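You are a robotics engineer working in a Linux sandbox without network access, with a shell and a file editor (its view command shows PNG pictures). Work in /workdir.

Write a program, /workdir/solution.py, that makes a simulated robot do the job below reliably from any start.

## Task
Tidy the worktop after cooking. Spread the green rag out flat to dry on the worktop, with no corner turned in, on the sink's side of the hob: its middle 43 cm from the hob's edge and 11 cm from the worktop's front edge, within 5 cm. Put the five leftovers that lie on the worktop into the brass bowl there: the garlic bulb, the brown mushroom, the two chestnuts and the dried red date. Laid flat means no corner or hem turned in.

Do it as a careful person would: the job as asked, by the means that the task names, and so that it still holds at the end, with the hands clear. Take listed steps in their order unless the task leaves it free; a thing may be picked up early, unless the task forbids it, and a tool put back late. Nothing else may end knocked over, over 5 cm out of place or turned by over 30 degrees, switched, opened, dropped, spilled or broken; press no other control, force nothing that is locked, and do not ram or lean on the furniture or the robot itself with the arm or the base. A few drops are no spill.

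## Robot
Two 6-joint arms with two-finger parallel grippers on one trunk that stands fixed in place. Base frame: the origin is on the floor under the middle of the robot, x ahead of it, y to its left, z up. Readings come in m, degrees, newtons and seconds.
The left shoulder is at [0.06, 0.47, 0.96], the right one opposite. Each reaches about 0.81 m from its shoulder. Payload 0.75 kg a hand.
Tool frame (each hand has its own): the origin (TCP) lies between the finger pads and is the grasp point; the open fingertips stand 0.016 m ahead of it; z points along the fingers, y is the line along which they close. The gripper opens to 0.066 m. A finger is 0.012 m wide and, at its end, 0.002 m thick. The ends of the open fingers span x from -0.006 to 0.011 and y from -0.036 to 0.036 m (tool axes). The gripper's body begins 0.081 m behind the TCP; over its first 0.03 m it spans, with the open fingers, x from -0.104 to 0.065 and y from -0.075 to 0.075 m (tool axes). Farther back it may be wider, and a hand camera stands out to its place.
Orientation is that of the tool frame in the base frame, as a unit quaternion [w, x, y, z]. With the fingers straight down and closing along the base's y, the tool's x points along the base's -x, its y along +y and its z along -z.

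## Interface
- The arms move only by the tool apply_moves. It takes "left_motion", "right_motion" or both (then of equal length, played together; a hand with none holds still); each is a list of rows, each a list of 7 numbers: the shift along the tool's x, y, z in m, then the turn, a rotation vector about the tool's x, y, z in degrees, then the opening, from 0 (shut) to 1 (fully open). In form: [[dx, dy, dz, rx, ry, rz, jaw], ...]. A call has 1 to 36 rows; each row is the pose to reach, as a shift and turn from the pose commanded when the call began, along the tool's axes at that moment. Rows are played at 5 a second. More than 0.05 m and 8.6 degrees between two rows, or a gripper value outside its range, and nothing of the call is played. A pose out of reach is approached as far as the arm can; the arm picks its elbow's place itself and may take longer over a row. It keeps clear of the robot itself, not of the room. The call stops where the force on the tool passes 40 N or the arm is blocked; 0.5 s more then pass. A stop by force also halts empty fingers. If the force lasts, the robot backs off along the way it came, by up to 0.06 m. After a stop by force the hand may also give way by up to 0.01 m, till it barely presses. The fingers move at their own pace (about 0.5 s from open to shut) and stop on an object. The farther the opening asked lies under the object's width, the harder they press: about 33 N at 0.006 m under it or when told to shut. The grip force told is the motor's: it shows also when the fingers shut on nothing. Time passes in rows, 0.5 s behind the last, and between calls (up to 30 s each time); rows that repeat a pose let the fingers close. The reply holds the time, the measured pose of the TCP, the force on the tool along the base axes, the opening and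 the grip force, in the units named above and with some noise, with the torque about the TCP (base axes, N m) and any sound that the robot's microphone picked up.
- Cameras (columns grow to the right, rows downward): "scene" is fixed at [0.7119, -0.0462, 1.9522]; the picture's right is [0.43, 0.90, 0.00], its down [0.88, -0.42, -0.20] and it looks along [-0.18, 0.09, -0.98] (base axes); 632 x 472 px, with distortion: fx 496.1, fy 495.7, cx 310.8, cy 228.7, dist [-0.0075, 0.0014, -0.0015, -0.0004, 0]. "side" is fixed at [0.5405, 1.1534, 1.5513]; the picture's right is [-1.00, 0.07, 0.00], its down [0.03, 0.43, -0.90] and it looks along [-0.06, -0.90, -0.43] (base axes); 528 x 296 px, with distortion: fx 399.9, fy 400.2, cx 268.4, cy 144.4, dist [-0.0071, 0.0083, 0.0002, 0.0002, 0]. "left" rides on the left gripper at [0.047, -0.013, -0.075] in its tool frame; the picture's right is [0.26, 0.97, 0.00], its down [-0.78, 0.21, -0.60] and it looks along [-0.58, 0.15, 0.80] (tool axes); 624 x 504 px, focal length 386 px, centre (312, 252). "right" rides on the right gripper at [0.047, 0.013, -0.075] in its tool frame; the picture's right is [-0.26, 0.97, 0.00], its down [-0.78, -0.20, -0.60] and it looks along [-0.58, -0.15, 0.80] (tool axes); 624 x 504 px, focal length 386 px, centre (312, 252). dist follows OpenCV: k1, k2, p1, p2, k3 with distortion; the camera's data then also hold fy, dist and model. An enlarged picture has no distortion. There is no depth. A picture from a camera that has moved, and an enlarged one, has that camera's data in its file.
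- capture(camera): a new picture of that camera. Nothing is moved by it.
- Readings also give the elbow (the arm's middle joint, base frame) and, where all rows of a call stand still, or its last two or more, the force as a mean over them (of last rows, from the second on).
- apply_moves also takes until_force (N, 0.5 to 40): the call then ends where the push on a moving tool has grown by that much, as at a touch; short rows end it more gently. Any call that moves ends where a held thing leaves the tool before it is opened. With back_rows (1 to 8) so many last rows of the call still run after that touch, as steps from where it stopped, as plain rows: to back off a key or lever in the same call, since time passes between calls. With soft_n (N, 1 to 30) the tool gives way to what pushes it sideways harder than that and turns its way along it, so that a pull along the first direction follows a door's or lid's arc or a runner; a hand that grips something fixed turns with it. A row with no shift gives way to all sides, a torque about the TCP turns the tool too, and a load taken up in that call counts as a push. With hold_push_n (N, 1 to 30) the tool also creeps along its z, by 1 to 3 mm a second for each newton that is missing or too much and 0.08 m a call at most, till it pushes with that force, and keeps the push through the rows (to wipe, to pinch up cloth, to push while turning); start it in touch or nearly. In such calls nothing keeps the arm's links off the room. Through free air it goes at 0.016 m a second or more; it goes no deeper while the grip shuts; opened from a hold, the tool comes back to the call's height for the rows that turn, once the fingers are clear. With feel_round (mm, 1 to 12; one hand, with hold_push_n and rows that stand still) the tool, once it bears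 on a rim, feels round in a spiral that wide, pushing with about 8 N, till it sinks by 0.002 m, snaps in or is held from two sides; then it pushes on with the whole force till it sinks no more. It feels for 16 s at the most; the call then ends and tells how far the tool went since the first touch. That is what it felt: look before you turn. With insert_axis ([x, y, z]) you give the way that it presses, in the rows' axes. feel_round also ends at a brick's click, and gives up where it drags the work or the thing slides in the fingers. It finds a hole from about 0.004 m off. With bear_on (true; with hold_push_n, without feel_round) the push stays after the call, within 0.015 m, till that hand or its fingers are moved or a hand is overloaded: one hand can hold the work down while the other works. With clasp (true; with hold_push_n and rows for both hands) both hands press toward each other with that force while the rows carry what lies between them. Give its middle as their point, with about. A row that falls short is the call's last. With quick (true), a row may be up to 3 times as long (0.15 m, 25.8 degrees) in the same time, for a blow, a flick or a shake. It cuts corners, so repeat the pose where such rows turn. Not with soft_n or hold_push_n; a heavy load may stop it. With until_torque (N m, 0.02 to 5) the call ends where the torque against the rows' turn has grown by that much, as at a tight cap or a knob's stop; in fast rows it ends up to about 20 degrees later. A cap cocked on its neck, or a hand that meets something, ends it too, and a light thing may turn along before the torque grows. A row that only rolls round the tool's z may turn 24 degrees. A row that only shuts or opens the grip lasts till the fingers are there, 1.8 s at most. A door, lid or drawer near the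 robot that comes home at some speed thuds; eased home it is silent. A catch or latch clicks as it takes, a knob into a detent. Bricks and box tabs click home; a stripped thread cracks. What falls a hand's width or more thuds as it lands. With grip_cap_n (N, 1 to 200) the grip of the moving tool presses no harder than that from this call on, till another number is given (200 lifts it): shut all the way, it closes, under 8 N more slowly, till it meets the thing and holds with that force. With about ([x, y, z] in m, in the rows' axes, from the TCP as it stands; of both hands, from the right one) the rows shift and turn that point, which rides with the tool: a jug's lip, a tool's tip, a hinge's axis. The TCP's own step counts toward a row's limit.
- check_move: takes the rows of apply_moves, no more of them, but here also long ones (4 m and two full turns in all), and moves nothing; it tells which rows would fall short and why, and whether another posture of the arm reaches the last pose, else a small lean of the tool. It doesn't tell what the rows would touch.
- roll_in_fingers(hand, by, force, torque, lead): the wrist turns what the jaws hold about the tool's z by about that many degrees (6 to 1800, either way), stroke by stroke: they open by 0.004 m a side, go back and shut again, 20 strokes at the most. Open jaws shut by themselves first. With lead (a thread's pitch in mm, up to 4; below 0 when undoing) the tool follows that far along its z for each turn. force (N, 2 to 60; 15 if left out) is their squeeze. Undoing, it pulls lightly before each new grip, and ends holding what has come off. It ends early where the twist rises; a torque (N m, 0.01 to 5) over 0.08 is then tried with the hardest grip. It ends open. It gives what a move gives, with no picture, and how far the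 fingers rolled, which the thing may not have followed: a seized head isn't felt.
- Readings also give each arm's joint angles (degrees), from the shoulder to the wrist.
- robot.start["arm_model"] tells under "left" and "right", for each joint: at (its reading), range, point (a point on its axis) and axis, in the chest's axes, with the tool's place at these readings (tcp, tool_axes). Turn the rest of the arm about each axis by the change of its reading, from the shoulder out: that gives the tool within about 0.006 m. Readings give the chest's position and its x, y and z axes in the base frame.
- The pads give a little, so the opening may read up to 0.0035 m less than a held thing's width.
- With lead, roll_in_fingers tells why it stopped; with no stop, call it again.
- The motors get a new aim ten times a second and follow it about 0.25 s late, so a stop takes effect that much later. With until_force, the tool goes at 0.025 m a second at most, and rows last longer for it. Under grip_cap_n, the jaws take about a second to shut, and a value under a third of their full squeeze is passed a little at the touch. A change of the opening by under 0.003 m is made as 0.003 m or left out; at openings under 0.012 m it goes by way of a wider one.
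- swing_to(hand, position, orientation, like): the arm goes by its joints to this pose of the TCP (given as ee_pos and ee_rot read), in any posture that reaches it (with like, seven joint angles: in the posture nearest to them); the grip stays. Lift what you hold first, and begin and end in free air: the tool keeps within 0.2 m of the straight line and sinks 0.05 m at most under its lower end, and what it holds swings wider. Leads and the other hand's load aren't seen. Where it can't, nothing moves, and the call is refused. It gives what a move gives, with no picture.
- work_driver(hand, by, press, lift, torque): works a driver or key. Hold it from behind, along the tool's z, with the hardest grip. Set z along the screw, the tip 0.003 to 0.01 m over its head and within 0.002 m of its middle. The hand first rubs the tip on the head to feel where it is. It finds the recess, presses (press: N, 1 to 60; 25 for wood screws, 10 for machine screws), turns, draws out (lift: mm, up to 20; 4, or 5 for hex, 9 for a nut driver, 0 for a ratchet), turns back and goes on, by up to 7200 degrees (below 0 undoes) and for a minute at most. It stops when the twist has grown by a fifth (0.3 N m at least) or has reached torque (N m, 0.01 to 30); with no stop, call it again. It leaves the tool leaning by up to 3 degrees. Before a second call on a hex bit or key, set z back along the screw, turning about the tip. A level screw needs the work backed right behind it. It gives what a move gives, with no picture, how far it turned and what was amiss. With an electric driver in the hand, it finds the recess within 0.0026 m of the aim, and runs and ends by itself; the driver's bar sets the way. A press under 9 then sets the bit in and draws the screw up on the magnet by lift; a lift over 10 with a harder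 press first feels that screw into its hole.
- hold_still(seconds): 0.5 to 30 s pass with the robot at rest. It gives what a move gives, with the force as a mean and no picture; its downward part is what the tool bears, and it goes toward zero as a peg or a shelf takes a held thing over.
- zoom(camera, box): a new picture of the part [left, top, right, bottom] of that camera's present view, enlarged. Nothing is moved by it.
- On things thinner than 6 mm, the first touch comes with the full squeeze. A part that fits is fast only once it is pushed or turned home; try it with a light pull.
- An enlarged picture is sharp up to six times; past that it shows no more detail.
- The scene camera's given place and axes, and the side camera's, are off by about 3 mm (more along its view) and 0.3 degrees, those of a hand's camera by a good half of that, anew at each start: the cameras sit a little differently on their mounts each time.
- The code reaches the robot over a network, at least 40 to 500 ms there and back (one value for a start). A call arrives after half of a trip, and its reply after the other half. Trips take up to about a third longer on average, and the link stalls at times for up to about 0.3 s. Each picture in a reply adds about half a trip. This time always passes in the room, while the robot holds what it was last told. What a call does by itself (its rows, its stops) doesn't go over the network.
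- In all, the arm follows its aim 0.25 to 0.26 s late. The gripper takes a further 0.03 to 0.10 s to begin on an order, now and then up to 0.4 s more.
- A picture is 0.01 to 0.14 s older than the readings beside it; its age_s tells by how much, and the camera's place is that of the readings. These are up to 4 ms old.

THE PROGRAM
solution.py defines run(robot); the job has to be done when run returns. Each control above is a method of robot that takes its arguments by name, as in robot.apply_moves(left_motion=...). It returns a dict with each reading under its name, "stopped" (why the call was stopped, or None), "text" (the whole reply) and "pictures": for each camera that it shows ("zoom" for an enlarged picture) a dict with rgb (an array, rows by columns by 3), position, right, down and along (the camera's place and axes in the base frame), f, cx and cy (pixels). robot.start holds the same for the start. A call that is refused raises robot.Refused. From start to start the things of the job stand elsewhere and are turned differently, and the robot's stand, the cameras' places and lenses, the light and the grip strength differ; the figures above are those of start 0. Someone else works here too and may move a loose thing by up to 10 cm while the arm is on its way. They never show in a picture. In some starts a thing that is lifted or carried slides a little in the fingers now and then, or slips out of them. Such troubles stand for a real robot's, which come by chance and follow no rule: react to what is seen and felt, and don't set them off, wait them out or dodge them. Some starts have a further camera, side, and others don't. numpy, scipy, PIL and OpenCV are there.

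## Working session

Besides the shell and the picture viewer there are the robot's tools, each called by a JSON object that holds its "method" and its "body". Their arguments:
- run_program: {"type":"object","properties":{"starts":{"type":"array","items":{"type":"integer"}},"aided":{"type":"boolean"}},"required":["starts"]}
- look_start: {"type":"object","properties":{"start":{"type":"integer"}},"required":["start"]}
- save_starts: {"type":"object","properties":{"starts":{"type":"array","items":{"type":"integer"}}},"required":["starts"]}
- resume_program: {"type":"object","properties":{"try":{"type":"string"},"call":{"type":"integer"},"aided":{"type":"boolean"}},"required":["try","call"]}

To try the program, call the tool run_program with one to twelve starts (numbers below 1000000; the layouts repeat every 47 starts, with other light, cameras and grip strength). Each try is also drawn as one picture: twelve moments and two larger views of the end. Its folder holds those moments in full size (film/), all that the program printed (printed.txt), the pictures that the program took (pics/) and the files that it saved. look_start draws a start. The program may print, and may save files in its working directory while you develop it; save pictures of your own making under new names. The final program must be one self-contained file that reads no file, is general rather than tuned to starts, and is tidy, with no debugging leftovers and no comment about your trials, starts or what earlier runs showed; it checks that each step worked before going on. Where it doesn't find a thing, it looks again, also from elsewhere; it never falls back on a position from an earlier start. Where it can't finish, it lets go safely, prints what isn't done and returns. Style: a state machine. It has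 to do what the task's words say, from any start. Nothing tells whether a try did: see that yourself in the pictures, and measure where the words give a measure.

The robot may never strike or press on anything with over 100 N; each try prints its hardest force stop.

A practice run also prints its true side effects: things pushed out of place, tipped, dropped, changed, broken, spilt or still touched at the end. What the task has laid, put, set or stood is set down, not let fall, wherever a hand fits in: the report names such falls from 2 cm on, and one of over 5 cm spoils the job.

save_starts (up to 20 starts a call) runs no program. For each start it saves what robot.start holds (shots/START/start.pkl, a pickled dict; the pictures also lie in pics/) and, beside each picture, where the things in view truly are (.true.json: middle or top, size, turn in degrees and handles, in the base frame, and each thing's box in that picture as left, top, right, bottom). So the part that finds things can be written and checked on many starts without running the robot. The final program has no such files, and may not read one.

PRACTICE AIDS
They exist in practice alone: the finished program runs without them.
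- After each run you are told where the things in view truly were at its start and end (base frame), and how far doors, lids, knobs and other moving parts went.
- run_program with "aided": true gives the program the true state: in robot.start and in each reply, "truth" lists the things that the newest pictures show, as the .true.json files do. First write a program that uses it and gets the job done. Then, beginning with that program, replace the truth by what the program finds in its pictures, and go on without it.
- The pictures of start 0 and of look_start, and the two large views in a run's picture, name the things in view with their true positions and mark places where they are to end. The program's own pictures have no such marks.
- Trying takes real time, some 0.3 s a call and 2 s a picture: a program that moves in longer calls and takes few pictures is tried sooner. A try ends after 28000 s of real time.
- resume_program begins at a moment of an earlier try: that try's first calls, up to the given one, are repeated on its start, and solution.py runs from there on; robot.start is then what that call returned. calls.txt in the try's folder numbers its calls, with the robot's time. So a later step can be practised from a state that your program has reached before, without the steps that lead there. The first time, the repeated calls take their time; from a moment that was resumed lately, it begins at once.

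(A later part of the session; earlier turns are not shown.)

```bash
cd /workdir && cat src/f_job.py
```

```text
# ---------------------------------------------------------------- the job, state by state

def backed_off(pose, distance):
    """The pose drawn back along the way between straight up and the line of the fingers."""
    way = UP - pose[1][:, 2]
    return pose[0] + distance * way / length(way), pose[1]


class Tidying:
    """A state machine: each state does one step, checks it and returns the next state."""

    MOST_STATES, MOST_STOPS, MOST_SLIDES = 170, 12, 6

    def __init__(self, robot):
        self.robot = robot
        self.arms = [Arm(robot, hand) for hand in HANDS]
        self.worktop = self.sheet = self.scene = self.speckles = None
        self.slide = self.transfer = self.missed = None
        self.delivered, self.slides = Counter(), 0
        self.failures, self.spotted, self.sought = [], [], []

    def run(self):
        state, stops = self.begin, 0
        for _ in range(self.MOST_STATES):
            DEBUG("STATE", state.__name__)
            try:
                state = state()
            except (Halted, NotSeen, self.robot.Refused) as stop:
                print(f"Stopped in {state.__name__}: {stop}")
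                state, stops = self.recover, stops + 1
            if state is None or stops > self.MOST_STOPS:
                break
        if state is not None:
            self.break_off()
        undone = "; ".join(self.undone())
        print(f"Not done: {undone}." if undone else "The rag is laid out and the leftovers are in the bowl.")

    # States

    def begin(self):
        for arm in self.arms:
            self.arm = arm
            arm.rest()
        return self.find_worktop

    def find_worktop(self):
        for camera in ("scene", "scene", "side"):
            if camera in self.robot.start["pictures"]:
                try:
                    self.worktop = Worktop(self.capture(camera))
                except NotSeen as unseen:
                    print(f"With the {camera} camera: {unseen}")
                    continue
                corners = self.worktop.area((-0.04, 0.33), (-0.08, 0.8))
                self.sheet = Sheet(corners.min(axis=0), corners.max(axis=0))
                return self.survey
        return None

    def survey(self):
        pictures = [self.capture("scene")]
        for start in (-0.02, 0.23, 0.48):
            pixels = project(pictures[0], above(self.worktop.area((-0.025, 0.25), (start, start + 0.27)), 0))
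            area = np.clip([pixels.min(axis=0), pixels.max(axis=0)], 0, pictures[0]["rgb"].shape[1::-1])
            pictures.append(self.robot.zoom(camera="scene", box=area.astype(int).ravel().tolist())["pictures"]["zoom"])
        self.scene, self.speckles = Scene(self.worktop, self.sheet, pictures), SpeckleMap(self.sheet, pictures)
        self.spotted = [thing for thing in self.spotted if self.scene.adopt(thing)]
        SHOW(self.scene, pictures)
        # What lies on the worktop isn't in the bowl, whatever was let go there.
        self.delivered &= Counter({kind: kind.count for kind in LEFTOVERS}) - self.counted()
        for arm in self.arms:
            if arm.sighted_at is None:
                arm.look(self.speckles)
        return self.search if set(self.missing()) - set(self.sought) else self.decide

    def search(self):
        """Looks with the hands' cameras for what the scene camera doesn't show."""
        for from_hob in (0.08, 0.22, 0.36, 0.5, 0.64):
            lookout = above(self.worktop.place(-0.06, from_hob), 0.2), tool_axes(bearing(self.worktop.inward), 0)
            arm = min(self.arms, key=lambda arm: arm.distance(lookout[0]))
            if arm is not self.arm:
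                self.arm.rest()
            self.arm = arm
            arm.move(lookout, pace=0.04, jaw=FULL_OPENING)
            picture = arm.look(self.speckles)
            for thing in Scene(self.worktop, self.sheet, [picture]).things:
                if thing.kind in self.missing() and in_full_view(thing, picture) and self.scene.adopt(thing):
                    self.spotted.append(thing)
                    DEBUG("spotted", thing.kind.name, thing.centre.round(3), length(np.array(sides(thing.outline))).round(3))
            if not self.missing():
                break
        self.sought = self.missing()
        self.arm.rest()
        return self.survey

    def decide(self):
        if self.scene.bowl is None:
            return None
        planner = Planner(self.scene, self.arms, self.failures)
        self.slide = self.transfer = None
        if self.scene.rag and self.slides < self.MOST_SLIDES and self.rag_miss() > (0.015 if self.slides < 3 else 0.03):
            self.slide = planner.next_slide()
        if self.slide:
            in_the_way = planner.in_the_way(self.slide.laid)
            if not in_the_way:
                return self.slide_rag
            self.transfer = planner.set_aside(in_the_way[0], planner.swept(self.slide.laid))
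        self.transfer = self.transfer or planner.next_transfer()
        return self.pick if self.transfer else None

    def slide_rag(self):
        """Presses two fingertips on the rag and draws it along; the next survey tells where it got to."""
        slide, self.arm = self.slide, self.slide.arm
        DEBUG("PLAN slide", self.arm.hand, slide.start[0].round(3), slide.end[0].round(3), "tilt", np.degrees(np.arccos(-slide.end[1][2, 2])).round())
        # The soft arm presses by aiming under the rag, a little deeper at each further go.
        press = 0.015 + 0.001 * self.slides
        self.slides += 1
        if self.approach(self.scene.rag, slide.start, Planner.PRESS_OPENING):
            self.arm.move(slide.start, raised(slide.start, -press), pace=0.005, touching=True)
            DEBUG("press miss", ((self.arm.pose[0] - slide.start[0]) * 1000).round(1))
            self.arm.move(raised(slide.end, -press), pace=0.008, touching=True)
            DEBUG("slide miss", ((self.arm.pose[0] - slide.end[0]) * 1000).round(1))
        return self.withdraw

    def pick(self):
        grasp, self.arm = self.transfer.grasp, self.transfer.grasp.arm
        DEBUG("PLAN", grasp.thing.kind.name, self.arm.hand, "bowl" if self.transfer.into_bowl else "worktop", "at", grasp.pose[0].round(3), "yaw", round(grasp.yaw), "tilt", grasp.tilt, "width", round(grasp.width, 3), "open", round(grasp.opening, 3), "cost", round(grasp.cost, 1), round(self.transfer.cost, 1), "release", self.transfer.release[0].round(3), "tilt", np.degrees(np.arccos(-self.transfer.release[1][2, 2])).round())
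        self.arm.reach = max(EASY_STRETCH, self.arm.posture(*grasp.pose)[0])
        self.failures.append(grasp)
        if not self.approach(grasp.thing, grasp.pose, grasp.opening):
            self.failures.pop()
            return self.withdraw
        if self.arm.settle(raised(grasp.pose, -grasp.sink), 0.0025) > 0.007:
            print(f"The fingers don't get down round the {grasp.thing.kind.name}.")
            return self.withdraw
        self.arm.grip(0.0, grip_cap_n=grasp.force)
        if not self.arm.holds():
            print(f"The {grasp.thing.kind.name} isn't between the fingers.")
            return self.recover
        self.failures.pop()
        grasp.pose, grasp.width = self.arm.pose, self.arm.opening + 0.002
        return self.recover if self.bowl_moved() else self.carry

    def carry(self):
        arm, grasp, release = self.arm, self.transfer.grasp, self.transfer.release
        points = np.vstack([hand_points(grasp.width), grasp.in_tool(grasp.thing.underside())])
        lowest = (release[0] + points @ release[1].T)[:, 2].min() - TOP
        # In the bowl the hand stops for its last look under the rim, from where nothing can fall far.
        goal = raised(release, max(0.012, (BOWL.height - 0.016 - lowest) * self.transfer.into_bowl))
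        # The way leads in from the front edge at once, so that nothing is carried over the drop.
        (place,), (axes,) = between(arm.pose, release, [0.3])
        inward = max(0.0, (0.075 if self.transfer.into_bowl else 0.04) - self.worktop.measured(place[:2])[0])
        via = arm.within_reach(above(place[:2] + inward * self.worktop.inward, 0.02), axes), axes
        relief = Relief(self.scene, without=[grasp.thing])
        arm.move(*relief.route([arm.pose, via, (above(goal[0][:2], 0.02), goal[1])], points, 0.012), goal, pace=0.02)
        return self.place if arm.holds() and length(arm.pose[0] - goal[0]) < 0.025 else self.recover

    def place(self):
        arm, transfer = self.arm, self.transfer
        picture = arm.look(self.speckles)
        if self.bowl_moved():
            return self.recover
        if transfer.into_bowl and not still_there(self.scene.bowl, picture, transfer.grasp.load()):
            print("The bowl isn't where it was.")
            return self.recover
        arm.move(raised(transfer.release, 0.008), pace=0.01)
        if arm.settle(transfer.release, 0.006) > 0.02 or not arm.holds():
            return self.recover
        arm.grip(transfer.grasp.loosened)
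        self.delivered[transfer.grasp.thing.kind] += transfer.into_bowl
        self.transfer = None
        return self.withdraw

    def recover(self):
        """After a step that failed: takes a held thing back to where it lay, or frees the hand."""
        transfer, self.transfer = self.transfer, None
        if transfer and self.arm.holds() and transfer.release is not transfer.grasp.pose:
            self.failures.append(transfer.grasp)
            self.transfer = Transfer(transfer.grasp, transfer.grasp.pose, False, 0.0)
            return self.carry
        if transfer and self.arm.shut and length(self.arm.pose[0][:2] - self.scene.bowl.centre) < BOWL.outer:
            self.delivered[transfer.grasp.thing.kind] += 1
        self.let_go()
        return self.withdraw

    def withdraw(self):
        self.park()
        return self.survey if self.worktop else self.begin

    # Steps that states share

    def approach(self, thing, pose, jaw):
        """Takes the hand close to a pose at a thing, unless that thing or the bowl has been moved."""
        if thing in self.spotted:
            self.spotted.remove(thing)
        lookout = backed_off(pose, 0.07)
        route = Relief(self.scene).route([self.arm.pose, lookout], hand_points(jaw), 0.02)
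        self.arm.move(*route, lookout, pace=0.04, jaw=jaw)
        picture, missed, self.missed = self.arm.look(self.speckles), self.missed, None
        # A thing that was missed here, and then seen here again from above, hasn't gone.
        if not (missed and thing.lies_like(missed)) and not still_there(thing, picture):
            print(f"The {thing.kind.name} isn't where it was.")
            self.missed = thing
            return False
        if self.bowl_moved():
            return False
        self.arm.move(backed_off(pose, 0.03), backed_off(pose, 0.012), pace=0.012)
        return True

    def bowl_moved(self):
        """Whether the scene camera, looking past the arm, shows the bowl at another place; notes that place."""
        bowl = Scene(self.worktop, self.sheet, [self.capture("scene")]).bowl
        DEBUG("bowl off", bowl and (1000 * length(bowl.centre - self.scene.bowl.centre)).round(1))
        if bowl is None or length(bowl.centre - self.scene.bowl.centre) < 0.018:
            return False
        print("The bowl has been moved.")
        self.scene.bowl = bowl
        return True

    def capture(self, camera):
        return self.robot.capture(camera=camera)["pictures"][camera]

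    def let_go(self):
        """Opens the hand, after lowering what it holds until that rests on something."""
        arm = self.arm
        place, axes = arm.pose
        if arm.holds() and self.worktop:
            inward = max(0.0, 0.03 - self.worktop.measured(place[:2])[0])
            for height in np.arange(place[2] - TOP, 0.012, -0.006):
                goal = above(place[:2] + inward * self.worktop.inward, height)
                arm.move((goal, axes), pace=0.01, touching=True)
                if arm.pose[0][2] - goal[2] > 0.007:
                    break
        if arm.shut:
            arm.grip(min(arm.opening + 0.012, FULL_OPENING))

    def park(self):
        arm = self.arm
        place, axes = backed_off(arm.pose, 0.03)
        clear = arm.within_reach(above(place[:2], max(0.09, place[2] - TOP + 0.01)), axes), axes
        arm.move(raised(arm.pose, 0.008), (place, axes), clear, pace=0.015)
        arm.rest()

    def break_off(self):
        for step in (self.let_go, self.park):
            try:
                step()
            except (Halted, self.robot.Refused) as stop:
                print(f"Stopped in {step.__name__}: {stop}")

    # What is known

    def counted(self):
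        return Counter(thing.kind for thing in self.scene.things)

    def missing(self):
        known = self.counted() + self.delivered
        return [kind for kind in (RAG, BOWL, *LEFTOVERS) if known[kind] < kind.count]

    def rag_miss(self):
        return length(self.scene.rag.centre - self.worktop.place(RAG_FROM_FRONT, RAG_FROM_HOB))

    def undone(self):
        if self.scene is None:
            return ["nothing is tidied"]
        undone = [f"a {kind.name} can't be found" for kind in self.missing()]
        undone += [f"a {thing.kind.name} still lies on the worktop" for thing in self.scene.loose]
        if self.scene.rag and self.rag_miss() > 0.045:
            undone.append(f"the rag lies {100 * self.rag_miss():.0f} cm from its place")
        if self.scene.rag and not lies_flat(self.scene.rag):
            undone.append("the rag doesn't lie flat")
        return undone


def run(robot):
    Tidying(robot).run()
```

```bash
cd /workdir && cat src/a_geometry.py src/b_sight.py
```

```text
"""Tidies the worktop: lays the rag out at its place, then puts the leftovers into the bowl."""
from collections import Counter
from dataclasses import dataclass, replace

import cv2
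import numpy as np
from scipy.optimize import least_squares
from scipy.spatial.transform import Rotation

HANDS = ("left", "right")
UP = np.array([0.0, 0.0, 1.0])
TOP = 0.88                  # height of the worktop


# ---------------------------------------------------------------- geometry

def rotation(vector):
    return Rotation.from_rotvec(vector).as_matrix()


def rotation_vector(matrix):
    return Rotation.from_matrix(matrix).as_rotvec()


def heading(degrees):
    return np.stack([np.cos(np.radians(degrees)), np.sin(np.radians(degrees))], axis=-1)


def bearing(way):
    return np.degrees(np.arctan2(way[..., 1], way[..., 0]))


def length(vectors):
    return np.linalg.norm(vectors, axis=-1)


def combinations(*choices):
    return [grid.ravel() for grid in np.meshgrid(*choices, indexing="ij")]


def tool_axes(yaw, tilt):
    """Fingers closing level, their tips leaning by tilt from straight down toward yaw."""
    yaw, tilt = np.radians(np.broadcast_arrays(yaw, tilt))
    y = np.stack([-np.sin(yaw), np.cos(yaw), 0 * yaw], axis=-1)
    z = np.stack([np.sin(tilt) * np.cos(yaw), np.sin(tilt) * np.sin(yaw), -np.cos(tilt)], axis=-1)
    return np.stack([np.cross(y, z), y, z], axis=-1)


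def between(start, goal, parts):
    """Places and axes at these parts of the way from one pose to another."""
    turn = rotation_vector(goal[1] @ start[1].T)
    return start[0] + np.outer(parts, goal[0] - start[0]), rotation(np.outer(parts, turn)) @ start[1]


def raised(pose, height):
    return pose[0] + height * UP, pose[1]


def above(xy, height):
    """The points that lie this high over places of the worktop."""
    return np.concatenate([xy, np.broadcast_to(TOP + np.asarray(height), np.shape(xy)[:-1])[..., None]], axis=-1)


def circle(centre, radius, count=36):
    return centre + radius * heading(np.arange(count) * 360 / count)


def hull(points):
    return cv2.convexHull(np.asarray(points, np.float32))[:, 0].astype(float)


def centroid(outline):
    moments = cv2.moments(np.float32(1000 * outline))
    return np.array([moments["m10"], moments["m01"]]) / moments["m00"] / 1000


def box(outline):
    """The corners of the smallest rectangle round an outline."""
    return cv2.boxPoints(cv2.minAreaRect(np.float32(1000 * outline))) / 1000.0


def sides(outline):
    """The short and the long side of that rectangle, as vectors."""
    return sorted(np.diff(box(outline)[:3], axis=0), key=length)


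def traced(outline, count):
    """Evenly spaced points round an outline."""
    loop = np.vstack([outline, outline[:1]])
    way = np.r_[0, np.cumsum(np.linalg.norm(np.diff(loop, axis=0), axis=1))]
    return np.stack([np.interp(np.arange(count) * way[-1] / count, way, part) for part in loop.T], axis=1)


def camera_axes(picture):
    return np.stack([picture["right"], picture["down"], picture["along"]], axis=1)


def moved_camera(picture, position, axes):
    return dict(picture, position=position, right=axes[:, 0], down=axes[:, 1], along=axes[:, 2])


def project(picture, points):
    """The pixels at which a picture shows points of the base frame."""
    local = (np.asarray(points, float) - picture["position"]) @ camera_axes(picture)
    depth = np.maximum(local[..., 2], 1e-3)
    x, y = local[..., 0] / depth, local[..., 1] / depth
    if picture.get("dist") is not None:
        k1, k2, p1, p2, k3 = picture["dist"]
        r = x * x + y * y
        gain = 1 + r * (k1 + r * (k2 + r * k3))
        x, y = (x * gain + 2 * p1 * x * y + p2 * (r + 2 * x * x),
                y * gain + 2 * p2 * x * y + p1 * (r + 2 * y * y))
    return np.stack([picture["cx"] + picture["f"] * x,
                     picture["cy"] + picture.get("fy", picture["f"]) * y], axis=-1)


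class Sheet:
    """A level grid over the worktop; rows run along x, columns along y."""

    def __init__(self, low, high, cell=0.001):
        self.low, self.cell = np.array(low, float), cell
        counts = np.round((np.array(high) - self.low) / cell).astype(int)
        self.xy = self.place(np.moveaxis(np.indices(counts), 0, -1))
        self.points = np.dstack([self.xy, np.full(counts, TOP)])

    def place(self, index):
        return self.low + self.cell * np.asarray(index, float)

    def index(self, xy):
        return np.round((np.asarray(xy) - self.low) / self.cell).astype(int)

    def read(self, grid, xy):
        """The values of a grid at these places; its rim stands for what lies beyond."""
        index = self.index(xy)
        return grid[index[..., 0].clip(0, grid.shape[0] - 1), index[..., 1].clip(0, grid.shape[1] - 1)]

    def filled(self, outline):
        mask = np.zeros(self.xy.shape[:2], np.uint8)
        return cv2.fillConvexPoly(mask, self.index(outline)[:, ::-1].astype(np.int32), 1) > 0

    def distances(self, xy):
        return np.hypot(self.xy[..., 0] - xy[0], self.xy[..., 1] - xy[1])

    def view(self, picture, image):
        """An image of the picture's seen from straight above, where it is valid, and the pixels used."""
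        pixels = project(picture, self.points).astype(np.float32)
        seen = np.all((pixels > 1) & (pixels < np.array(image.shape[1::-1]) - 2), axis=-1)
        return cv2.remap(image, pixels, None, cv2.INTER_LINEAR), seen, pixels


def disc(radius):
    return cv2.getStructuringElement(cv2.MORPH_ELLIPSE, (2 * radius + 1, 2 * radius + 1))


def opened(mask, radius):
    return cv2.morphologyEx(mask.astype(np.uint8), cv2.MORPH_OPEN, disc(radius)) > 0


def closed(mask, radius):
    return cv2.morphologyEx(mask.astype(np.uint8), cv2.MORPH_CLOSE, disc(radius)) > 0


def grown(mask, radius):
    return cv2.dilate(mask.astype(np.uint8), disc(radius)) > 0


def depths(mask):
    """How many cells deep each cell lies in a mask."""
    return cv2.distanceTransform(mask.astype(np.uint8), cv2.DIST_L2, cv2.DIST_MASK_PRECISE)


def largest(mask):
    count, labels, stats, _ = cv2.connectedComponentsWithStats(mask.astype(np.uint8))
    return labels == 1 + np.argmax(stats[1:, cv2.CC_STAT_AREA]) if count > 1 else mask


def best_match(mask, pattern):
    """The cell at which a pattern of weights gathers most of a mask, and how much."""
    score = cv2.filter2D(mask.astype(np.float32), -1, pattern.astype(np.float32), borderType=cv2.BORDER_CONSTANT)
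    plateau = largest(score > score.max() - 0.03)
    return np.argwhere(plateau).mean(axis=0), score.max()


def blurred(image, sigma):
    return cv2.GaussianBlur(np.asarray(image, np.float32), (0, 0), sigma)


def gray(picture):
    return cv2.cvtColor(picture["rgb"], cv2.COLOR_RGB2GRAY)


# ---------------------------------------------------------------- what lies where

@dataclass(frozen=True)
class Kind:
    """What a sort of thing is like; radii and heights in metres."""
    name: str
    colour: str
    inner: float            # radius of a disc that fits into its outline
    outer: float            # radius of one that holds it
    waist: float            # height at which it is widest
    height: float
    count: int = 1


RAG = Kind("rag", "green", 0.05, 0.09, 0.002, 0.004)
BOWL = Kind("bowl", "brass", 0.062, 0.062, 0.056, 0.056)
DATE = Kind("date", "red", 0.009, 0.018, 0.008, 0.017)
MUSHROOM = Kind("mushroom", "brown", 0.022, 0.028, 0.012, 0.015)
CHESTNUT = Kind("chestnut", "maroon", 0.013, 0.021, 0.009, 0.019, count=2)
GARLIC = Kind("garlic", "pink", 0.020, 0.030, 0.017, 0.040)
LEFTOVERS = (DATE, MUSHROOM, CHESTNUT, GARLIC)

RAG_FROM_HOB, RAG_FROM_FRONT = 0.43, 0.11
RAG_SIZE = (0.1, 0.147)
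HOB_RIM, HOB_HEIGHT = 0.015, 0.018                      # of the frame round the hob's glass
STEM_RADIUS, STEM_TOP = 0.006, 0.034                    # of the mushroom, lying on its cap
BOWL_INSIDE = ([0.026, 0.038, 0.048, 0.054, 0.059], [0.006, 0.012, 0.024, 0.037, 0.056])   # radii, heights
HEAP_TOP = 0.024                                        # of small things in the bowl


@dataclass(eq=False)
class Thing:
    kind: Kind
    outline: np.ndarray
    base: float = 0.0       # height of what it rests on
    stem: np.ndarray = None

    @property
    def centre(self):
        return centroid(self.outline)

    def lies_like(self, other):
        return self.kind is other.kind and length(self.centre - other.centre) < 0.008

    def moved(self, centre, turn=0.0):
        def carried(points):
            return centre + (points - self.centre) @ heading([turn, turn + 90])

        return Thing(self.kind, carried(self.outline), stem=None if self.stem is None else carried(self.stem))

    def ring(self, beyond):
        """Points round its waist, this far beyond its outline."""
        rays = traced(self.outline, 60) - self.centre
        return above(self.centre + rays * (1 + beyond / length(rays))[:, None], self.base + self.kind.waist)

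    def underside(self):
        """Points on its lower half, taken as rounded."""
        rings = [(1.0, 1.0, 16), (0.9, 0.55, 16), (0.7, 0.25, 12), (0.35, 0.03, 6)]
        return np.vstack([above(self.centre + share * (traced(self.outline, count) - self.centre),
                                self.base + rise * self.kind.waist) for share, rise, count in rings])


class NotSeen(Exception):
    """Something that the job needs isn't in the pictures."""


def balanced(picture):
    """A picture's colours as shares of the worktop's white, with burnt-out channels made up."""
    smooth = blurred(picture["rgb"], 0.8)
    limit = 0.98 * np.percentile(smooth[::2, ::2], 99.9, axis=(0, 1))
    view, seen, _ = Sheet((0.52, -0.4), (0.8, 0.4), 0.002).view(picture, smooth)
    greenish = view @ [-0.59, 1, -0.59] > 0
    pale = view[seen & (view.min(axis=-1) > 0.68 * view.max(axis=-1)) & np.all(view < limit, axis=-1) & ~greenish]
    if len(pale) < 50:
        raise NotSeen("the worktop isn't in view")
    # The grey fingers may cover most of it, so only the brighter part counts.
    least = max(np.median(pale[:, 1]), 0.6 * np.percentile(pale[:, 1], 99))
    white = np.median(pale[pale[:, 1] >= least], axis=0)
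    shares = smooth / white
    return np.where(smooth > limit, shares.max(axis=-1, keepdims=True), shares)


def mosaic(sheet, pictures):
    """Balanced pictures from one place, seen from straight above; the sharpest prevails."""
    total, weights = 0.0, 1e-9
    for picture in pictures:
        view, seen, _ = sheet.view(picture, balanced(picture))
        weight = np.float32(picture["f"] / 500) ** 6 * seen[..., None]
        total, weights = total + weight * view, weights + weight
    return np.float32(total / weights)


def colour_masks(image, scale=1):
    """Where a balanced image, with about scale pixels to a millimetre, shows each colour of the job."""
    hue, saturation, value = cv2.split(cv2.cvtColor(image, cv2.COLOR_RGB2HSV))
    hue = (hue + 60) % 360 - 60
    pale = (saturation < 0.14) & (value > 0.35)
    # This mix of channels is blind to the speckles and to shadows, which are brownish.
    pinkness = blurred(image @ [1.0, -1.6, 0.6] / np.maximum(value, 0.2), 1)
    coded = np.uint8(128 + np.clip(1000 * pinkness * pale, -100, 100))[::scale, ::scale]
    around = cv2.resize(cv2.medianBlur(coded, 121), pale.shape[::-1]) / 1000 - 0.128

    def tint(first, last, least, most=1.0):
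        return (first <= hue) & (hue < last) & (least <= saturation) & (saturation <= most) & (value > 0.12)

    return {"green": tint(115, 195, 0.1, 0.45) & (value > 0.45),
            "brass": tint(28, 56, 0.48),
            "red": tint(-20, 5, 0.28),
            "maroon": tint(5, 21, 0.22),
            "brown": tint(21, 32, 0.22, 0.5),
            "warm": tint(-20, 45, 0.2),
            "redder than brass": (hue < 34) & (saturation > 0.2),
            "pink": pale & (pinkness - around > 0.022) & (-40 < hue) & (hue < 50),
            "pale": pale,
            "plain": pale & (value > 0.6),
            "cream": (saturation < 0.25) & (value > 0.75),
            "dark": (0 < value) & (value < 0.35)}


class Worktop:
    """The corner between the worktop's front edge and the hob's edge, with the ways from it."""

    def __init__(self, picture):
        sheet = Sheet((0.33, -0.7), (0.85, 0.7), 0.002)
        image = mosaic(sheet, [picture])
        self.find_front(sheet, image)
        self.find_hob(sheet, colour_masks(image))

    def find_front(self, sheet, image):
        """The straight line along which the floor gives way to something white."""
        whiteness = np.minimum(image.min(axis=-1), 1)
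        rise = np.clip(np.roll(whiteness, -1, axis=0) - np.roll(whiteness, 1, axis=0), -0.5, 0.5)
        rise *= ~grown(whiteness == 0, 3)
        offsets, lengths, turns = np.arange(0.37, 0.65, 0.001), np.arange(-0.45, 0.45, 0.004), np.arange(-15, 15, 0.1)
        middles = np.c_[offsets, 0 * offsets][:, None]
        scores = np.array([sheet.read(rise, middles + np.outer(lengths, heading(90 + turn))).mean(axis=1)
                           for turn in turns])
        turn, offset = np.unravel_index(np.argmax(blurred(scores, 1)), scores.shape)
        if scores.max() < 0.06:
            raise NotSeen("the worktop's front edge isn't in view")
        self.corner = np.array([offsets[offset], 0.0])
        self.inward, self.along = heading(turns[turn]), heading(90 + turns[turn])

    def find_hob(self, sheet, masks):
        """Seen from the bare stretch, the hob is the nearest band of dark glass."""
        lengths = np.arange(-0.7, 0.7, 0.002)
        strip = self.place(np.arange(0.07, 0.2, 0.004)[:, None], lengths[None, :])
        glass, bare = (opened(sheet.read(masks[colour], strip).mean(axis=0, keepdims=True) > 0.7, 6)[0]
                       for colour in ("dark", "plain"))
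        if not (glass.any() and bare.any()):
            raise NotSeen("the hob isn't in view")
        middle = np.median(lengths[bare])
        edge = min(lengths[glass], key=lambda along: abs(along - middle))
        self.corner += self.along * edge
        self.along *= np.sign(middle - edge)
        self.corner += self.along * HOB_RIM

    def measured(self, xy):
        """How far places lie behind the front edge and from the hob."""
        return (xy - self.corner) @ np.array([self.inward, self.along]).T

    def place(self, from_front, from_hob):
        return self.corner + np.multiply.outer(from_front, self.inward) + np.multiply.outer(from_hob, self.along)

    def area(self, from_front, from_hob):
        """The places at all combinations of these distances."""
        return self.place(*combinations(from_front, from_hob))


class Scene:
    """The things that pictures taken from one place show on the worktop."""

    def __init__(self, worktop, sheet, pictures):
        self.worktop, self.sheet, self.eye = worktop, sheet, pictures[0]["position"]
        self.masks = colour_masks(mosaic(sheet, pictures))
        self.on_top = worktop.measured(sheet.xy)[..., 0] > 0
        self.bowl, bowl_mask = self.find_bowl()
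        self.rag, rag_mask = self.find_rag()
        self.bare = largest(opened(closed(self.masks["plain"], 5) | grown(rag_mask | bowl_mask, 10), 10)) & self.on_top
        zone = self.sheet.filled(hull(sheet.xy[self.bare])) & (depths(~self.bare) < 40)
        self.loose = self.find_leftovers(LEFTOVERS, grown(zone, 12) & ~grown(bowl_mask, 1), 0.0)
        # In the bowl the small things form a heap, on which the big ones rest.
        heap = opened(closed(opened(self.masks["redder than brass"] & (depths(bowl_mask) > 20), 1), 3), 4)
        self.heap = self.true_places(sheet.xy[heap], HEAP_TOP)
        self.gathered = self.find_leftovers((MUSHROOM, GARLIC), depths(bowl_mask) > 4, 0.75 * HEAP_TOP)
        for thing in self.loose:
            self.bare |= grown(sheet.filled(thing.outline), 12) & self.on_top

    @property
    def things(self):
        """All that stands on the worktop itself."""
        return [thing for thing in (self.bowl, self.rag, *self.loose) if thing is not None]

    def adopt(self, thing):
        """Takes in a thing that was seen from elsewhere, and tells whether it is new."""
        if any(other.kind is not RAG and length(other.centre - thing.centre) < other.kind.outer
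               or other.kind is thing.kind and thing.kind.count == 1 for other in self.things):
            return False
        if thing.kind is BOWL:
            self.bowl = thing
        elif thing.kind is RAG:
            self.rag = thing
        else:
            self.loose.append(thing)
        return True

    def true_places(self, xy, height):
        """Where points this high are, that seem to lie at these places of the worktop."""
        return xy + (self.eye[:2] - xy) * height / (self.eye[2] - TOP)

    def find_bowl(self):
        radius = BOWL.outer / (1 - BOWL.height / (self.eye[2] - TOP)) / self.sheet.cell
        reach = np.arange(-int(radius) - 6, int(radius) + 7)
        beyond = np.hypot(*np.meshgrid(reach, reach)) - radius
        inside, outside = (-6 < beyond) & (beyond < 0), (0 <= beyond) & (beyond < 5)
        index, score = best_match(self.masks["brass"], inside / inside.sum() - outside / outside.sum())
        if score < 0.35:
            return None, np.zeros_like(self.on_top)
        seen_at = self.sheet.place(index)
        bowl = Thing(BOWL, circle(self.true_places(seen_at, BOWL.height), BOWL.outer))
        return bowl, self.sheet.distances(seen_at) < radius * self.sheet.cell + 0.001

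    def find_rag(self):
        mask = largest(opened(self.masks["green"], 3))
        if mask.sum() < 3000:
            return None, mask
        return Thing(RAG, self.true_places(hull(self.sheet.xy[mask]), RAG.height)), mask

    def find_leftovers(self, kinds, zone, base):
        things, warm = [], opened(closed(self.masks["warm"] & self.on_top, 2), 3)
        for kind in kinds:
            # A wooden floor has the mushroom's colour.
            own = self.masks[kind.colour] & (self.on_top | (kind is not MUSHROOM or base > 0))
            for _ in range(kind.count):
                pattern = disc(round(kind.inner / self.sheet.cell))
                index, share = best_match(own & zone, pattern / pattern.sum())
                if share < 0.4:
                    break
                near = self.sheet.distances(self.sheet.place(index)) < kind.outer + 0.003
                body = largest(opened(closed((own | warm & (kind is CHESTNUT)) & near & zone, 3), 3))
                if body.sum() < 0.5 * pattern.sum():
                    break
                outline = hull(self.sheet.xy[grown(body, 1)])
                if length(sides(outline)[0]) < 1.4 * kind.inner:
                    break
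                things.append(Thing(kind, self.true_places(outline, base + kind.waist), base))
                footprint = self.sheet.filled(outline)
                zone = zone & ~footprint
                if kind is MUSHROOM:
                    things[-1].stem = self.find_stem(things[-1], footprint)
        return things

    def find_stem(self, mushroom, cap):
        """Where the stem stands, if it points up."""
        end = largest(opened(self.masks["cream"] & (depths(cap) > 4), 2))
        if end.sum() < 20:
            return None
        top = self.true_places(self.sheet.xy[end].mean(axis=0), mushroom.base + STEM_TOP)
        return (top + mushroom.centre) / 2 if np.linalg.norm(top - mushroom.centre) < 0.008 else None


def lies_flat(rag):
    """Whether the rag has its full size and fills the corners of the rectangle round it."""
    gaps = length(box(rag.outline)[:, None] - traced(rag.outline, 300)).min(axis=1)
    DEBUG("rag corner gaps", (gaps * 1000).round(1), length(np.array(sides(rag.outline))).round(3))
    return gaps.max() < 0.011 and np.all(length(np.array(sides(rag.outline))) > np.subtract(RAG_SIZE, 0.01))


def fingers_in(masks):
    return grown(opened(masks["dark"], 8), 4)


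def in_full_view(thing, picture):
    """Whether neither the rim of a hand's picture nor the fingers cut off a part of a thing."""
    free = np.pad(~fingers_in(colour_masks(np.float32(balanced(picture)), 3))[1:-1, 1:-1], 1)
    columns, rows = np.clip(project(picture, thing.ring(0.004)), 0, np.array(free.shape[::-1]) - 1).astype(int).T
    return free[rows, columns].mean() > 0.9


def still_there(thing, picture, load=None):
    """Whether a picture shows a thing just inside its outline, where neither the fingers nor their load hide it."""
    masks = colour_masks(np.float32(balanced(picture)), 3)
    own = masks[thing.kind.colour]
    if thing.kind not in (RAG, GARLIC):
        own = own | ~masks["pale"] & ~masks["dark"]
    hidden = fingers_in(masks)
    if load is not None:
        hidden |= cv2.fillConvexPoly(np.zeros(own.shape, np.uint8), np.int32(hull(project(picture, load))), 1) > 0
    inset = {BOWL: 0.014, GARLIC: 0.009}.get(thing.kind, 0.005)
    pixels = project(picture, thing.ring(-inset)).round().astype(int)
    columns, rows = pixels[np.all((pixels >= 0) & (pixels < own.shape[::-1]), axis=1)].T
    shown = closed(own, 6)[rows, columns][~hidden[rows, columns]]
    DEBUG("still there", thing.kind.name, len(rows), "hidden", hidden[rows, columns].sum(), "absent", np.sum(~shown))
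    return np.sum(~shown) <= max(5, 0.4 * len(shown))
```

```bash
cd /workdir && cat src/c_speckles.py src/d_arm.py
```

```text
# ---------------------------------------------------------------- where a hand truly is

class SpeckleMap:
    """The worktop's speckles as the scene camera sees them; locates a hand's camera on them."""

    PATCH, STRIDE = 14, 14

    def __init__(self, sheet, pictures):
        self.sheet = sheet
        total, weights = 0.0, 1e-9
        for picture in pictures:
            view, seen, _ = sheet.view(picture, gray(picture))
            weight = (picture["f"] / 1000) ** 4
            total, weights = total + weight * self.speckles(view, seen), weights + weight * seen
        self.pattern = (total / weights).astype(np.float32)

    @staticmethod
    def speckles(view, seen):
        fine, coarse = (blurred(view * seen, s) / (blurred(seen, s) + 1e-4) for s in (1, 6))
        return (fine - coarse) / (coarse + 10) * seen

    def matches(self, picture, reach):
        """Points of the worktop and the pixels that show them, sought within reach cells."""
        image = blurred(gray(picture), 0.8)
        fingers = grown(opened(blurred(image, 2) < 0.4 * np.percentile(image, 85), 10), 4)
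        view, seen, pixels = self.sheet.view(picture, image)
        rays = self.sheet.points - picture["position"]
        seen &= self.sheet.view(picture, fingers.astype(np.uint8))[0] == 0
        seen &= np.sum(rays ** 2, axis=-1) < 0.003 * picture["f"] * -rays[..., 2]
        pattern, half = self.speckles(view, seen), self.PATCH
        whole = cv2.erode(seen.astype(np.uint8), np.ones((2 * half + 1,) * 2), borderValue=0)
        points, shown = [], []
        for i, j in np.argwhere(whole[::self.STRIDE, ::self.STRIDE]) * self.STRIDE:
            patch = pattern[i - half:i + half + 1, j - half:j + half + 1]
            if patch.std() < 0.015:
                continue
            a, b = max(0, i - half - reach), max(0, j - half - reach)
            area = self.pattern[a:i + half + reach + 1, b:j + half + reach + 1]
            score = cv2.matchTemplate(area, patch, cv2.TM_CCOEFF_NORMED)
            _, best, _, (v, u) = cv2.minMaxLoc(score)
            if best < 0.5 or not (0 < u < score.shape[0] - 1 and 0 < v < score.shape[1] - 1):
                continue
            before = np.array([score[u - 1, v], score[u, v - 1]])
            after = np.array([score[u + 1, v], score[u, v + 1]])
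            peak = [a + half + u, b + half + v] + (after - before) / (4 * best - 2 * (before + after) + 1e-9)
            points.append(above(self.sheet.place(peak), 0.0))
            shown.append(pixels[i, j])
        return np.array(points), np.array(shown, float)

    @staticmethod
    def fitted(picture, points, pixels):
        sights = np.c_[(pixels - [picture["cx"], picture["cy"]]) / picture["f"], np.ones(len(pixels))]
        sights = sights / np.linalg.norm(sights, axis=1, keepdims=True) @ camera_axes(picture).T

        def misses(change):
            rays = points - picture["position"] - change[:3]
            lengths = np.linalg.norm(rays, axis=1, keepdims=True)
            return ((sights @ rotation(change[3:]).T - rays / lengths) / (0.0004 / lengths + 0.001)).ravel()

        change = least_squares(misses, np.zeros(6), loss="cauchy", x_scale=[0.01] * 3 + [0.05] * 3).x
        return moved_camera(picture, picture["position"] + change[:3],
                            rotation(change[3:]) @ camera_axes(picture))

    def locate(self, picture, reach):
        """The picture with its camera's true pose, or None if the speckles don't match."""
        for reach, tolerance in ((reach, 8), (8, 3), (6, 2.5)):
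            points, pixels = self.matches(picture, reach)
            if len(points) < 16:
                return None
            _, agree = cv2.findHomography(points[:, :2] * 1000, pixels, cv2.RANSAC, tolerance)
            if agree is None or agree.sum() < 12:
                return None
            before, agree = picture, agree.ravel() > 0
            picture = self.fitted(picture, points[agree], pixels[agree])
            DEBUG("   locate", reach, len(points), agree.sum(), (length(picture["position"] - before["position"]) * 1000).round(1))
            if tolerance < 8 and length(picture["position"] - before["position"]) < 0.001:
                break
        return picture if agree.sum() >= max(30, 0.7 * len(points)) else None

# ---------------------------------------------------------------- the arms

JOINTS = [0, 1, 3, 4, 5, 6]
FULL_OPENING = 0.066
LINK, WRIST_TO_TCP = 0.303, 0.2     # lengths of upper arm and forearm, and of the hand
EASY_STRETCH = 0.584                # from shoulder to wrist; beyond it friction may read like a collision
FULL_STRETCH = 0.6


class Halted(Exception):
    """A move ended before its last row."""


class Arm:
    """One arm, moved in true poses: it allows for its joints' friction and their misreading."""

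    def __init__(self, robot, hand):
        self.robot, self.hand = robot, hand
        model, chest = robot.start["arm_model"][hand], np.array(robot.start["chest position"])
        self.model_angles = np.radians(model["at"])[JOINTS]
        self.pivots = np.array(model["point"])[JOINTS] + chest
        self.axes = np.array(model["axis"])[JOINTS]
        self.axes /= np.linalg.norm(self.axes, axis=1, keepdims=True)
        self.model_place = np.array(model["tcp"]) + chest
        self.model_axes = Rotation.from_matrix(np.transpose(model["tool_axes"])).as_matrix()
        self.shoulder = self.pivots[1]
        self.excess, self.ways = np.zeros(6), np.zeros(6)
        # What the reading misses: six joint angles and a shift, with their covariance.
        self.error = np.zeros(9)
        self.doubt = np.diag(np.r_[np.radians([0.5, 0.7, 0.7, 4, 3, 3]), [0.005] * 3] ** 2)
        self.jaw, self.reach, self.stalls = FULL_OPENING, EASY_STRETCH, 0
        place, axes = self.read(robot.start)
        self.command, self.command_guessed = self.hanging_from(), False
        camera = robot.start["pictures"][hand]
        self.mount, self.aim = axes.T @ (camera["position"] - place), axes.T @ camera_axes(camera)
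        self.sighted_at = None

    def distance(self, places):
        return length(places[..., :2] - self.shoulder[:2])

    def bearing(self, places):
        return bearing(places[..., :2] - self.shoulder[:2])

    def posture(self, places, axes):
        """How far the wrist is from the shoulder, and by how many degrees it bends down."""
        wrist = places - self.error[6:] - WRIST_TO_TCP * axes[..., 2] - self.shoulder
        stretch = length(wrist)
        forearm = np.arcsin(wrist[..., 2] / stretch) - np.arccos(np.minimum(stretch / (2 * LINK), 1))
        ahead = np.sum(axes[..., :2, 2] * wrist[..., :2], axis=-1) / length(wrist[..., :2])
        return stretch, np.degrees(forearm - np.arctan2(axes[..., 2, 2], ahead))

    def within_reach(self, place, axes):
        """The place, drawn level toward the shoulder if the arm would be too straight there."""
        wrist = place - self.error[6:] - WRIST_TO_TCP * axes[:, 2] - self.shoulder
        beyond = max(0.0, 1 - np.sqrt((self.reach + 0.004) ** 2 - wrist[2] ** 2) / length(wrist[:2]))
        return place - beyond * wrist * [1, 1, 0]

    @property
    def shut(self):
        return self.jaw == 0

    def holds(self):
        return self.shut and self.opening > 0.004 and self.squeeze > 1.5

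    def lead(self, angles, ways):
        """How far the command must lead joints that turn these ways, against weight and friction."""
        place, axes, _ = self.forward(angles)
        out = self.distance(place - WRIST_TO_TCP * axes[:, 2]) - 0.5
        sag = [0.04, -1.42 - 5.3 * out, 0.05, -0.19, -0.17, 0.1]
        friction = [0.16, 1.18 + 0.8 * out, 0.55, 0.11, 0.28, 0.18]
        return np.radians(sag + ways * friction)

    def hanging_from(self):
        """The command from which the arm would have sagged to where it is."""
        return self.forward(self.angles + np.radians([0, -0.55, 0, 0, 0, 0]))[:2]

    def forward(self, angles):
        """The tool's place, its axes and the Jacobian at these joint angles."""
        turn, shift, axes, pivots = np.eye(3), np.zeros(3), [], []
        joints = rotation(self.axes * (angles - self.model_angles)[:, None])
        for joint, axis, pivot in zip(joints, self.axes, self.pivots):
            axes.append(turn @ axis)
            pivots.append(turn @ pivot + shift)
            shift, turn = shift + turn @ (pivot - joint @ pivot), turn @ joint
        place = turn @ self.model_place + shift
        return place, turn @ self.model_axes, np.c_[np.cross(axes, place - np.array(pivots)), axes].T

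    def inverse(self, place, axes, angles):
        for _ in range(30):
            at, turned, jacobian = self.forward(angles)
            miss = np.r_[place - at, rotation_vector(axes @ turned.T)]
            if np.abs(miss).max() < 1e-5:
                break
            step = np.linalg.solve(jacobian.T @ jacobian + 1e-5 * np.eye(6), jacobian.T @ miss)
            angles = angles + step * min(1.0, 0.3 / np.abs(step).max())
            angles[2] = max(angles[2], np.radians(12))
        return angles

    def read(self, reply):
        w, x, y, z = reply[self.hand + "_ee_rot"]
        pose = np.array(reply[self.hand + "_ee_pos"]), Rotation.from_quat([x, y, z, w]).as_matrix()
        self.angles = self.inverse(*pose, np.radians(reply[self.hand + "_joint angles"])[JOINTS])
        self.opening, self.squeeze = reply[self.hand + "_opening"], reply[self.hand + "_finger_force"]
        self.reply = reply  # DEBUG
        return pose

    @property
    def lag(self):
        """How far each joint trails its command."""
        return np.clip(self.inverse(*self.command, self.angles) - self.angles, -0.09, 0.09)

    @property
    def pose(self):
        place, axes, _ = self.forward(self.angles + self.error[:6])
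        return place + self.error[6:], axes

    def pose_behind(self, picture):
        axes = Rotation.from_matrix(camera_axes(picture) @ self.aim.T).as_matrix()
        return picture["position"] - axes @ self.mount, axes

    def look(self, speckles):
        """Corrects the arm's pose from its camera, and gives the picture."""
        picture = self.robot.capture(camera=self.hand)["pictures"][self.hand]
        self.angles = self.inverse(*self.pose_behind(picture), self.angles)
        place, axes = self.pose
        expected = moved_camera(picture, place + axes @ self.mount, axes @ self.aim)
        for reach in (50,) if self.sighted_at is None else (14, 40):
            found = speckles.locate(expected, reach)
            if found is not None:
                DEBUG("look", self.hand, self.pose_behind(found)[0].round(4), "surprise mm", ((self.pose_behind(found)[0] - place) * 1000).round(1), "deg", np.degrees(axes.T @ rotation_vector(self.pose_behind(found)[1] @ axes.T)).round(1))
                self.correct(*self.pose_behind(found))
                return found
        DEBUG("look", self.hand, "FAILED")
        return expected

    def correct(self, true_place, true_axes):
        """A Kalman update of the reading's error."""
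        drift = 0.0 if self.sighted_at is None else 0.3 + min(1.0, length(self.angles - self.sighted_at))
        self.doubt += np.diag((drift * np.r_[np.radians([0.1, 0.1, 0.1, 0.6, 0.4, 0.4]), [0.001] * 3]) ** 2)
        noise = np.diag(np.r_[[0.0002] * 3, [0.001] * 3] ** 2)
        before = self.error
        for _ in range(3):
            place, axes, jacobian = self.forward(self.angles + self.error[:6])
            effect = np.c_[jacobian, np.eye(6, 3)]
            miss = np.r_[true_place - place - self.error[6:], rotation_vector(true_axes @ axes.T)]
            gain = self.doubt @ effect.T @ np.linalg.inv(effect @ self.doubt @ effect.T + noise)
            self.error = before + gain @ (miss + effect @ (self.error - before))
        self.doubt = self.doubt - gain @ effect @ self.doubt
        self.sighted_at = self.angles

    def course(self, poses, pace):
        """The joints' readings, row by row, along true poses; the rows get shorter toward the end."""
        poses = [self.pose, *poses]
        steps = [max(length(b[0] - a[0]), 0.2 * length(rotation_vector(b[1] @ a[1].T)), 1e-6)
                 for a, b in zip(poses, poses[1:])]
        way, marks, step = np.r_[0, np.cumsum(steps)], [sum(steps)], 0.003
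        while marks[0] > 1.3 * step:
            marks.insert(0, marks[0] - step)
            step = min(1.7 * step, pace)
        angles, course = self.angles + self.error[:6], []
        for mark in marks:
            leg = min(np.searchsorted(way, mark), len(steps)) - 1
            (place,), (axes,) = between(poses[leg], poses[leg + 1], [(mark - way[leg]) / steps[leg]])
            angles = self.inverse(self.within_reach(place, axes) - self.error[6:], axes, angles)
            course.append(angles - self.error[:6])
        return course

    def commands(self, course):
        """The poses to command, a row apart at most, for the joints to follow a course; and their last ways."""
        reached, lag, ways, commands = self.angles, self.lag, self.ways, [self.command]
        for angles in course:
            moving = np.abs(angles - reached) > np.radians(0.1)
            ways = np.where(moving, np.sign(angles - reached), ways)
            # What a joint lacked last time still holds if it goes on the same way.
            fading = np.exp(-length(angles - self.angles) / 0.5) * (ways == self.ways)
            lag = np.where(moving, self.lead(angles, ways) + fading * self.excess, lag)
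            reached = np.where(moving, angles, reached)
            last, goal = commands[-1], self.forward(reached + lag)[:2]
            size = max(length(goal[0] - last[0]) / 0.046, length(rotation_vector(goal[1] @ last[1].T)) / np.radians(8))
            commands += zip(*between(last, goal, np.linspace(0, 1, int(size) + 2)[1:]))
        return commands[1:], ways

    def move(self, *poses, pace=0.03, jaw=None, touching=False):
        """Goes through true poses, pace metres a row, with the fingers told to open by jaw."""
        self.jaw = self.jaw if jaw is None else jaw
        course = self.course(poses, pace)
        before = self.angles  # DEBUG
        commands, self.ways = self.commands(course)
        commands.append(commands[-1])
        for first in range(0, len(commands), 36):
            self.send(commands[first:first + 36])
        self.excess = np.clip(self.lag - self.lead(self.angles, self.ways), -0.012, 0.012) * (not touching)
        DEBUG("move", self.hand, len(commands), "t", self.reply["t"], "miss mm", ((self.forward(self.angles)[0] - self.forward(course[-1])[0]) * 1000).round(1), "ways", self.ways.astype(int), "travel", np.degrees(self.angles - before).round(1), "excess", np.degrees(self.lag - self.lead(self.angles, self.ways)).round(2), "J3", np.degrees(self.angles[2]).round(), "minJ5", np.degrees(np.min(course, axis=0)[4]).round(), "F", self.reply[self.hand + "_wrist_force"], "jaw", self.opening, self.reply[self.hand + "_finger_force"])

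    def settle(self, pose, tolerance):
        """Creeps to a pose close by, again if it stays too far off, and tells how far off it ends."""
        for attempt in (1, 2, 3):
            self.move(pose, pace=0.005, touching=True)
            off = self.pose[0] - pose[0]
            # A little too low does no harm, while going back up tends to overshoot.
            miss = length(off * [1, 1, 1 if off[2] > 0 else 0.4])
            if miss < attempt * tolerance:
                break
        DEBUG("settle miss", (off * 1000).round(1), attempt)
        return miss

    def rest(self):
        """Goes out of the cameras' way; after that long move the joints' lead tells the command."""
        side = np.sign(self.shoulder[1])
        self.move((np.array([0.25, 0.25 * side, 1.08]), tool_axes(-30 * side, 0)), pace=0.04)
        self.reach = EASY_STRETCH
        lead = self.lead(self.angles, self.ways)
        # A stop, or a pose out of reach, leaves the robot with another command than the one sent.
        if self.command_guessed or np.abs(self.lag - lead).max() > np.radians(1.5):
            self.command = self.forward(self.angles + lead)[:2]
            self.command_guessed, self.excess = False, np.zeros(6)

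    def grip(self, jaw, **options):
        self.jaw = jaw
        self.send([self.command] * 3, **options)
        DEBUG("grip", self.hand, jaw, "t", self.reply["t"], "jaw", self.opening, self.reply[self.hand + "_finger_force"])

    def send(self, commands, **options):
        place, axes = self.command
        rows = [[*(axes.T @ (to - place)), *np.degrees(rotation_vector(axes.T @ to_axes)), self.jaw / FULL_OPENING]
                for to, to_axes in commands]
        reply = self.robot.apply_moves(**{self.hand + "_motion": np.array(rows).tolist()}, **options)
        self.read(reply)
        if reply["stopped"]:
            DEBUG("STOPPED", reply["stopped"], "| TEXT", reply["text"].replace("\n", " ; ")[:600])
            self.command, self.command_guessed, self.excess = self.hanging_from(), True, np.zeros(6)
            self.stalls += "force" in reply["stopped"]
            raise Halted(reply["stopped"])
        self.command = commands[-1]
```

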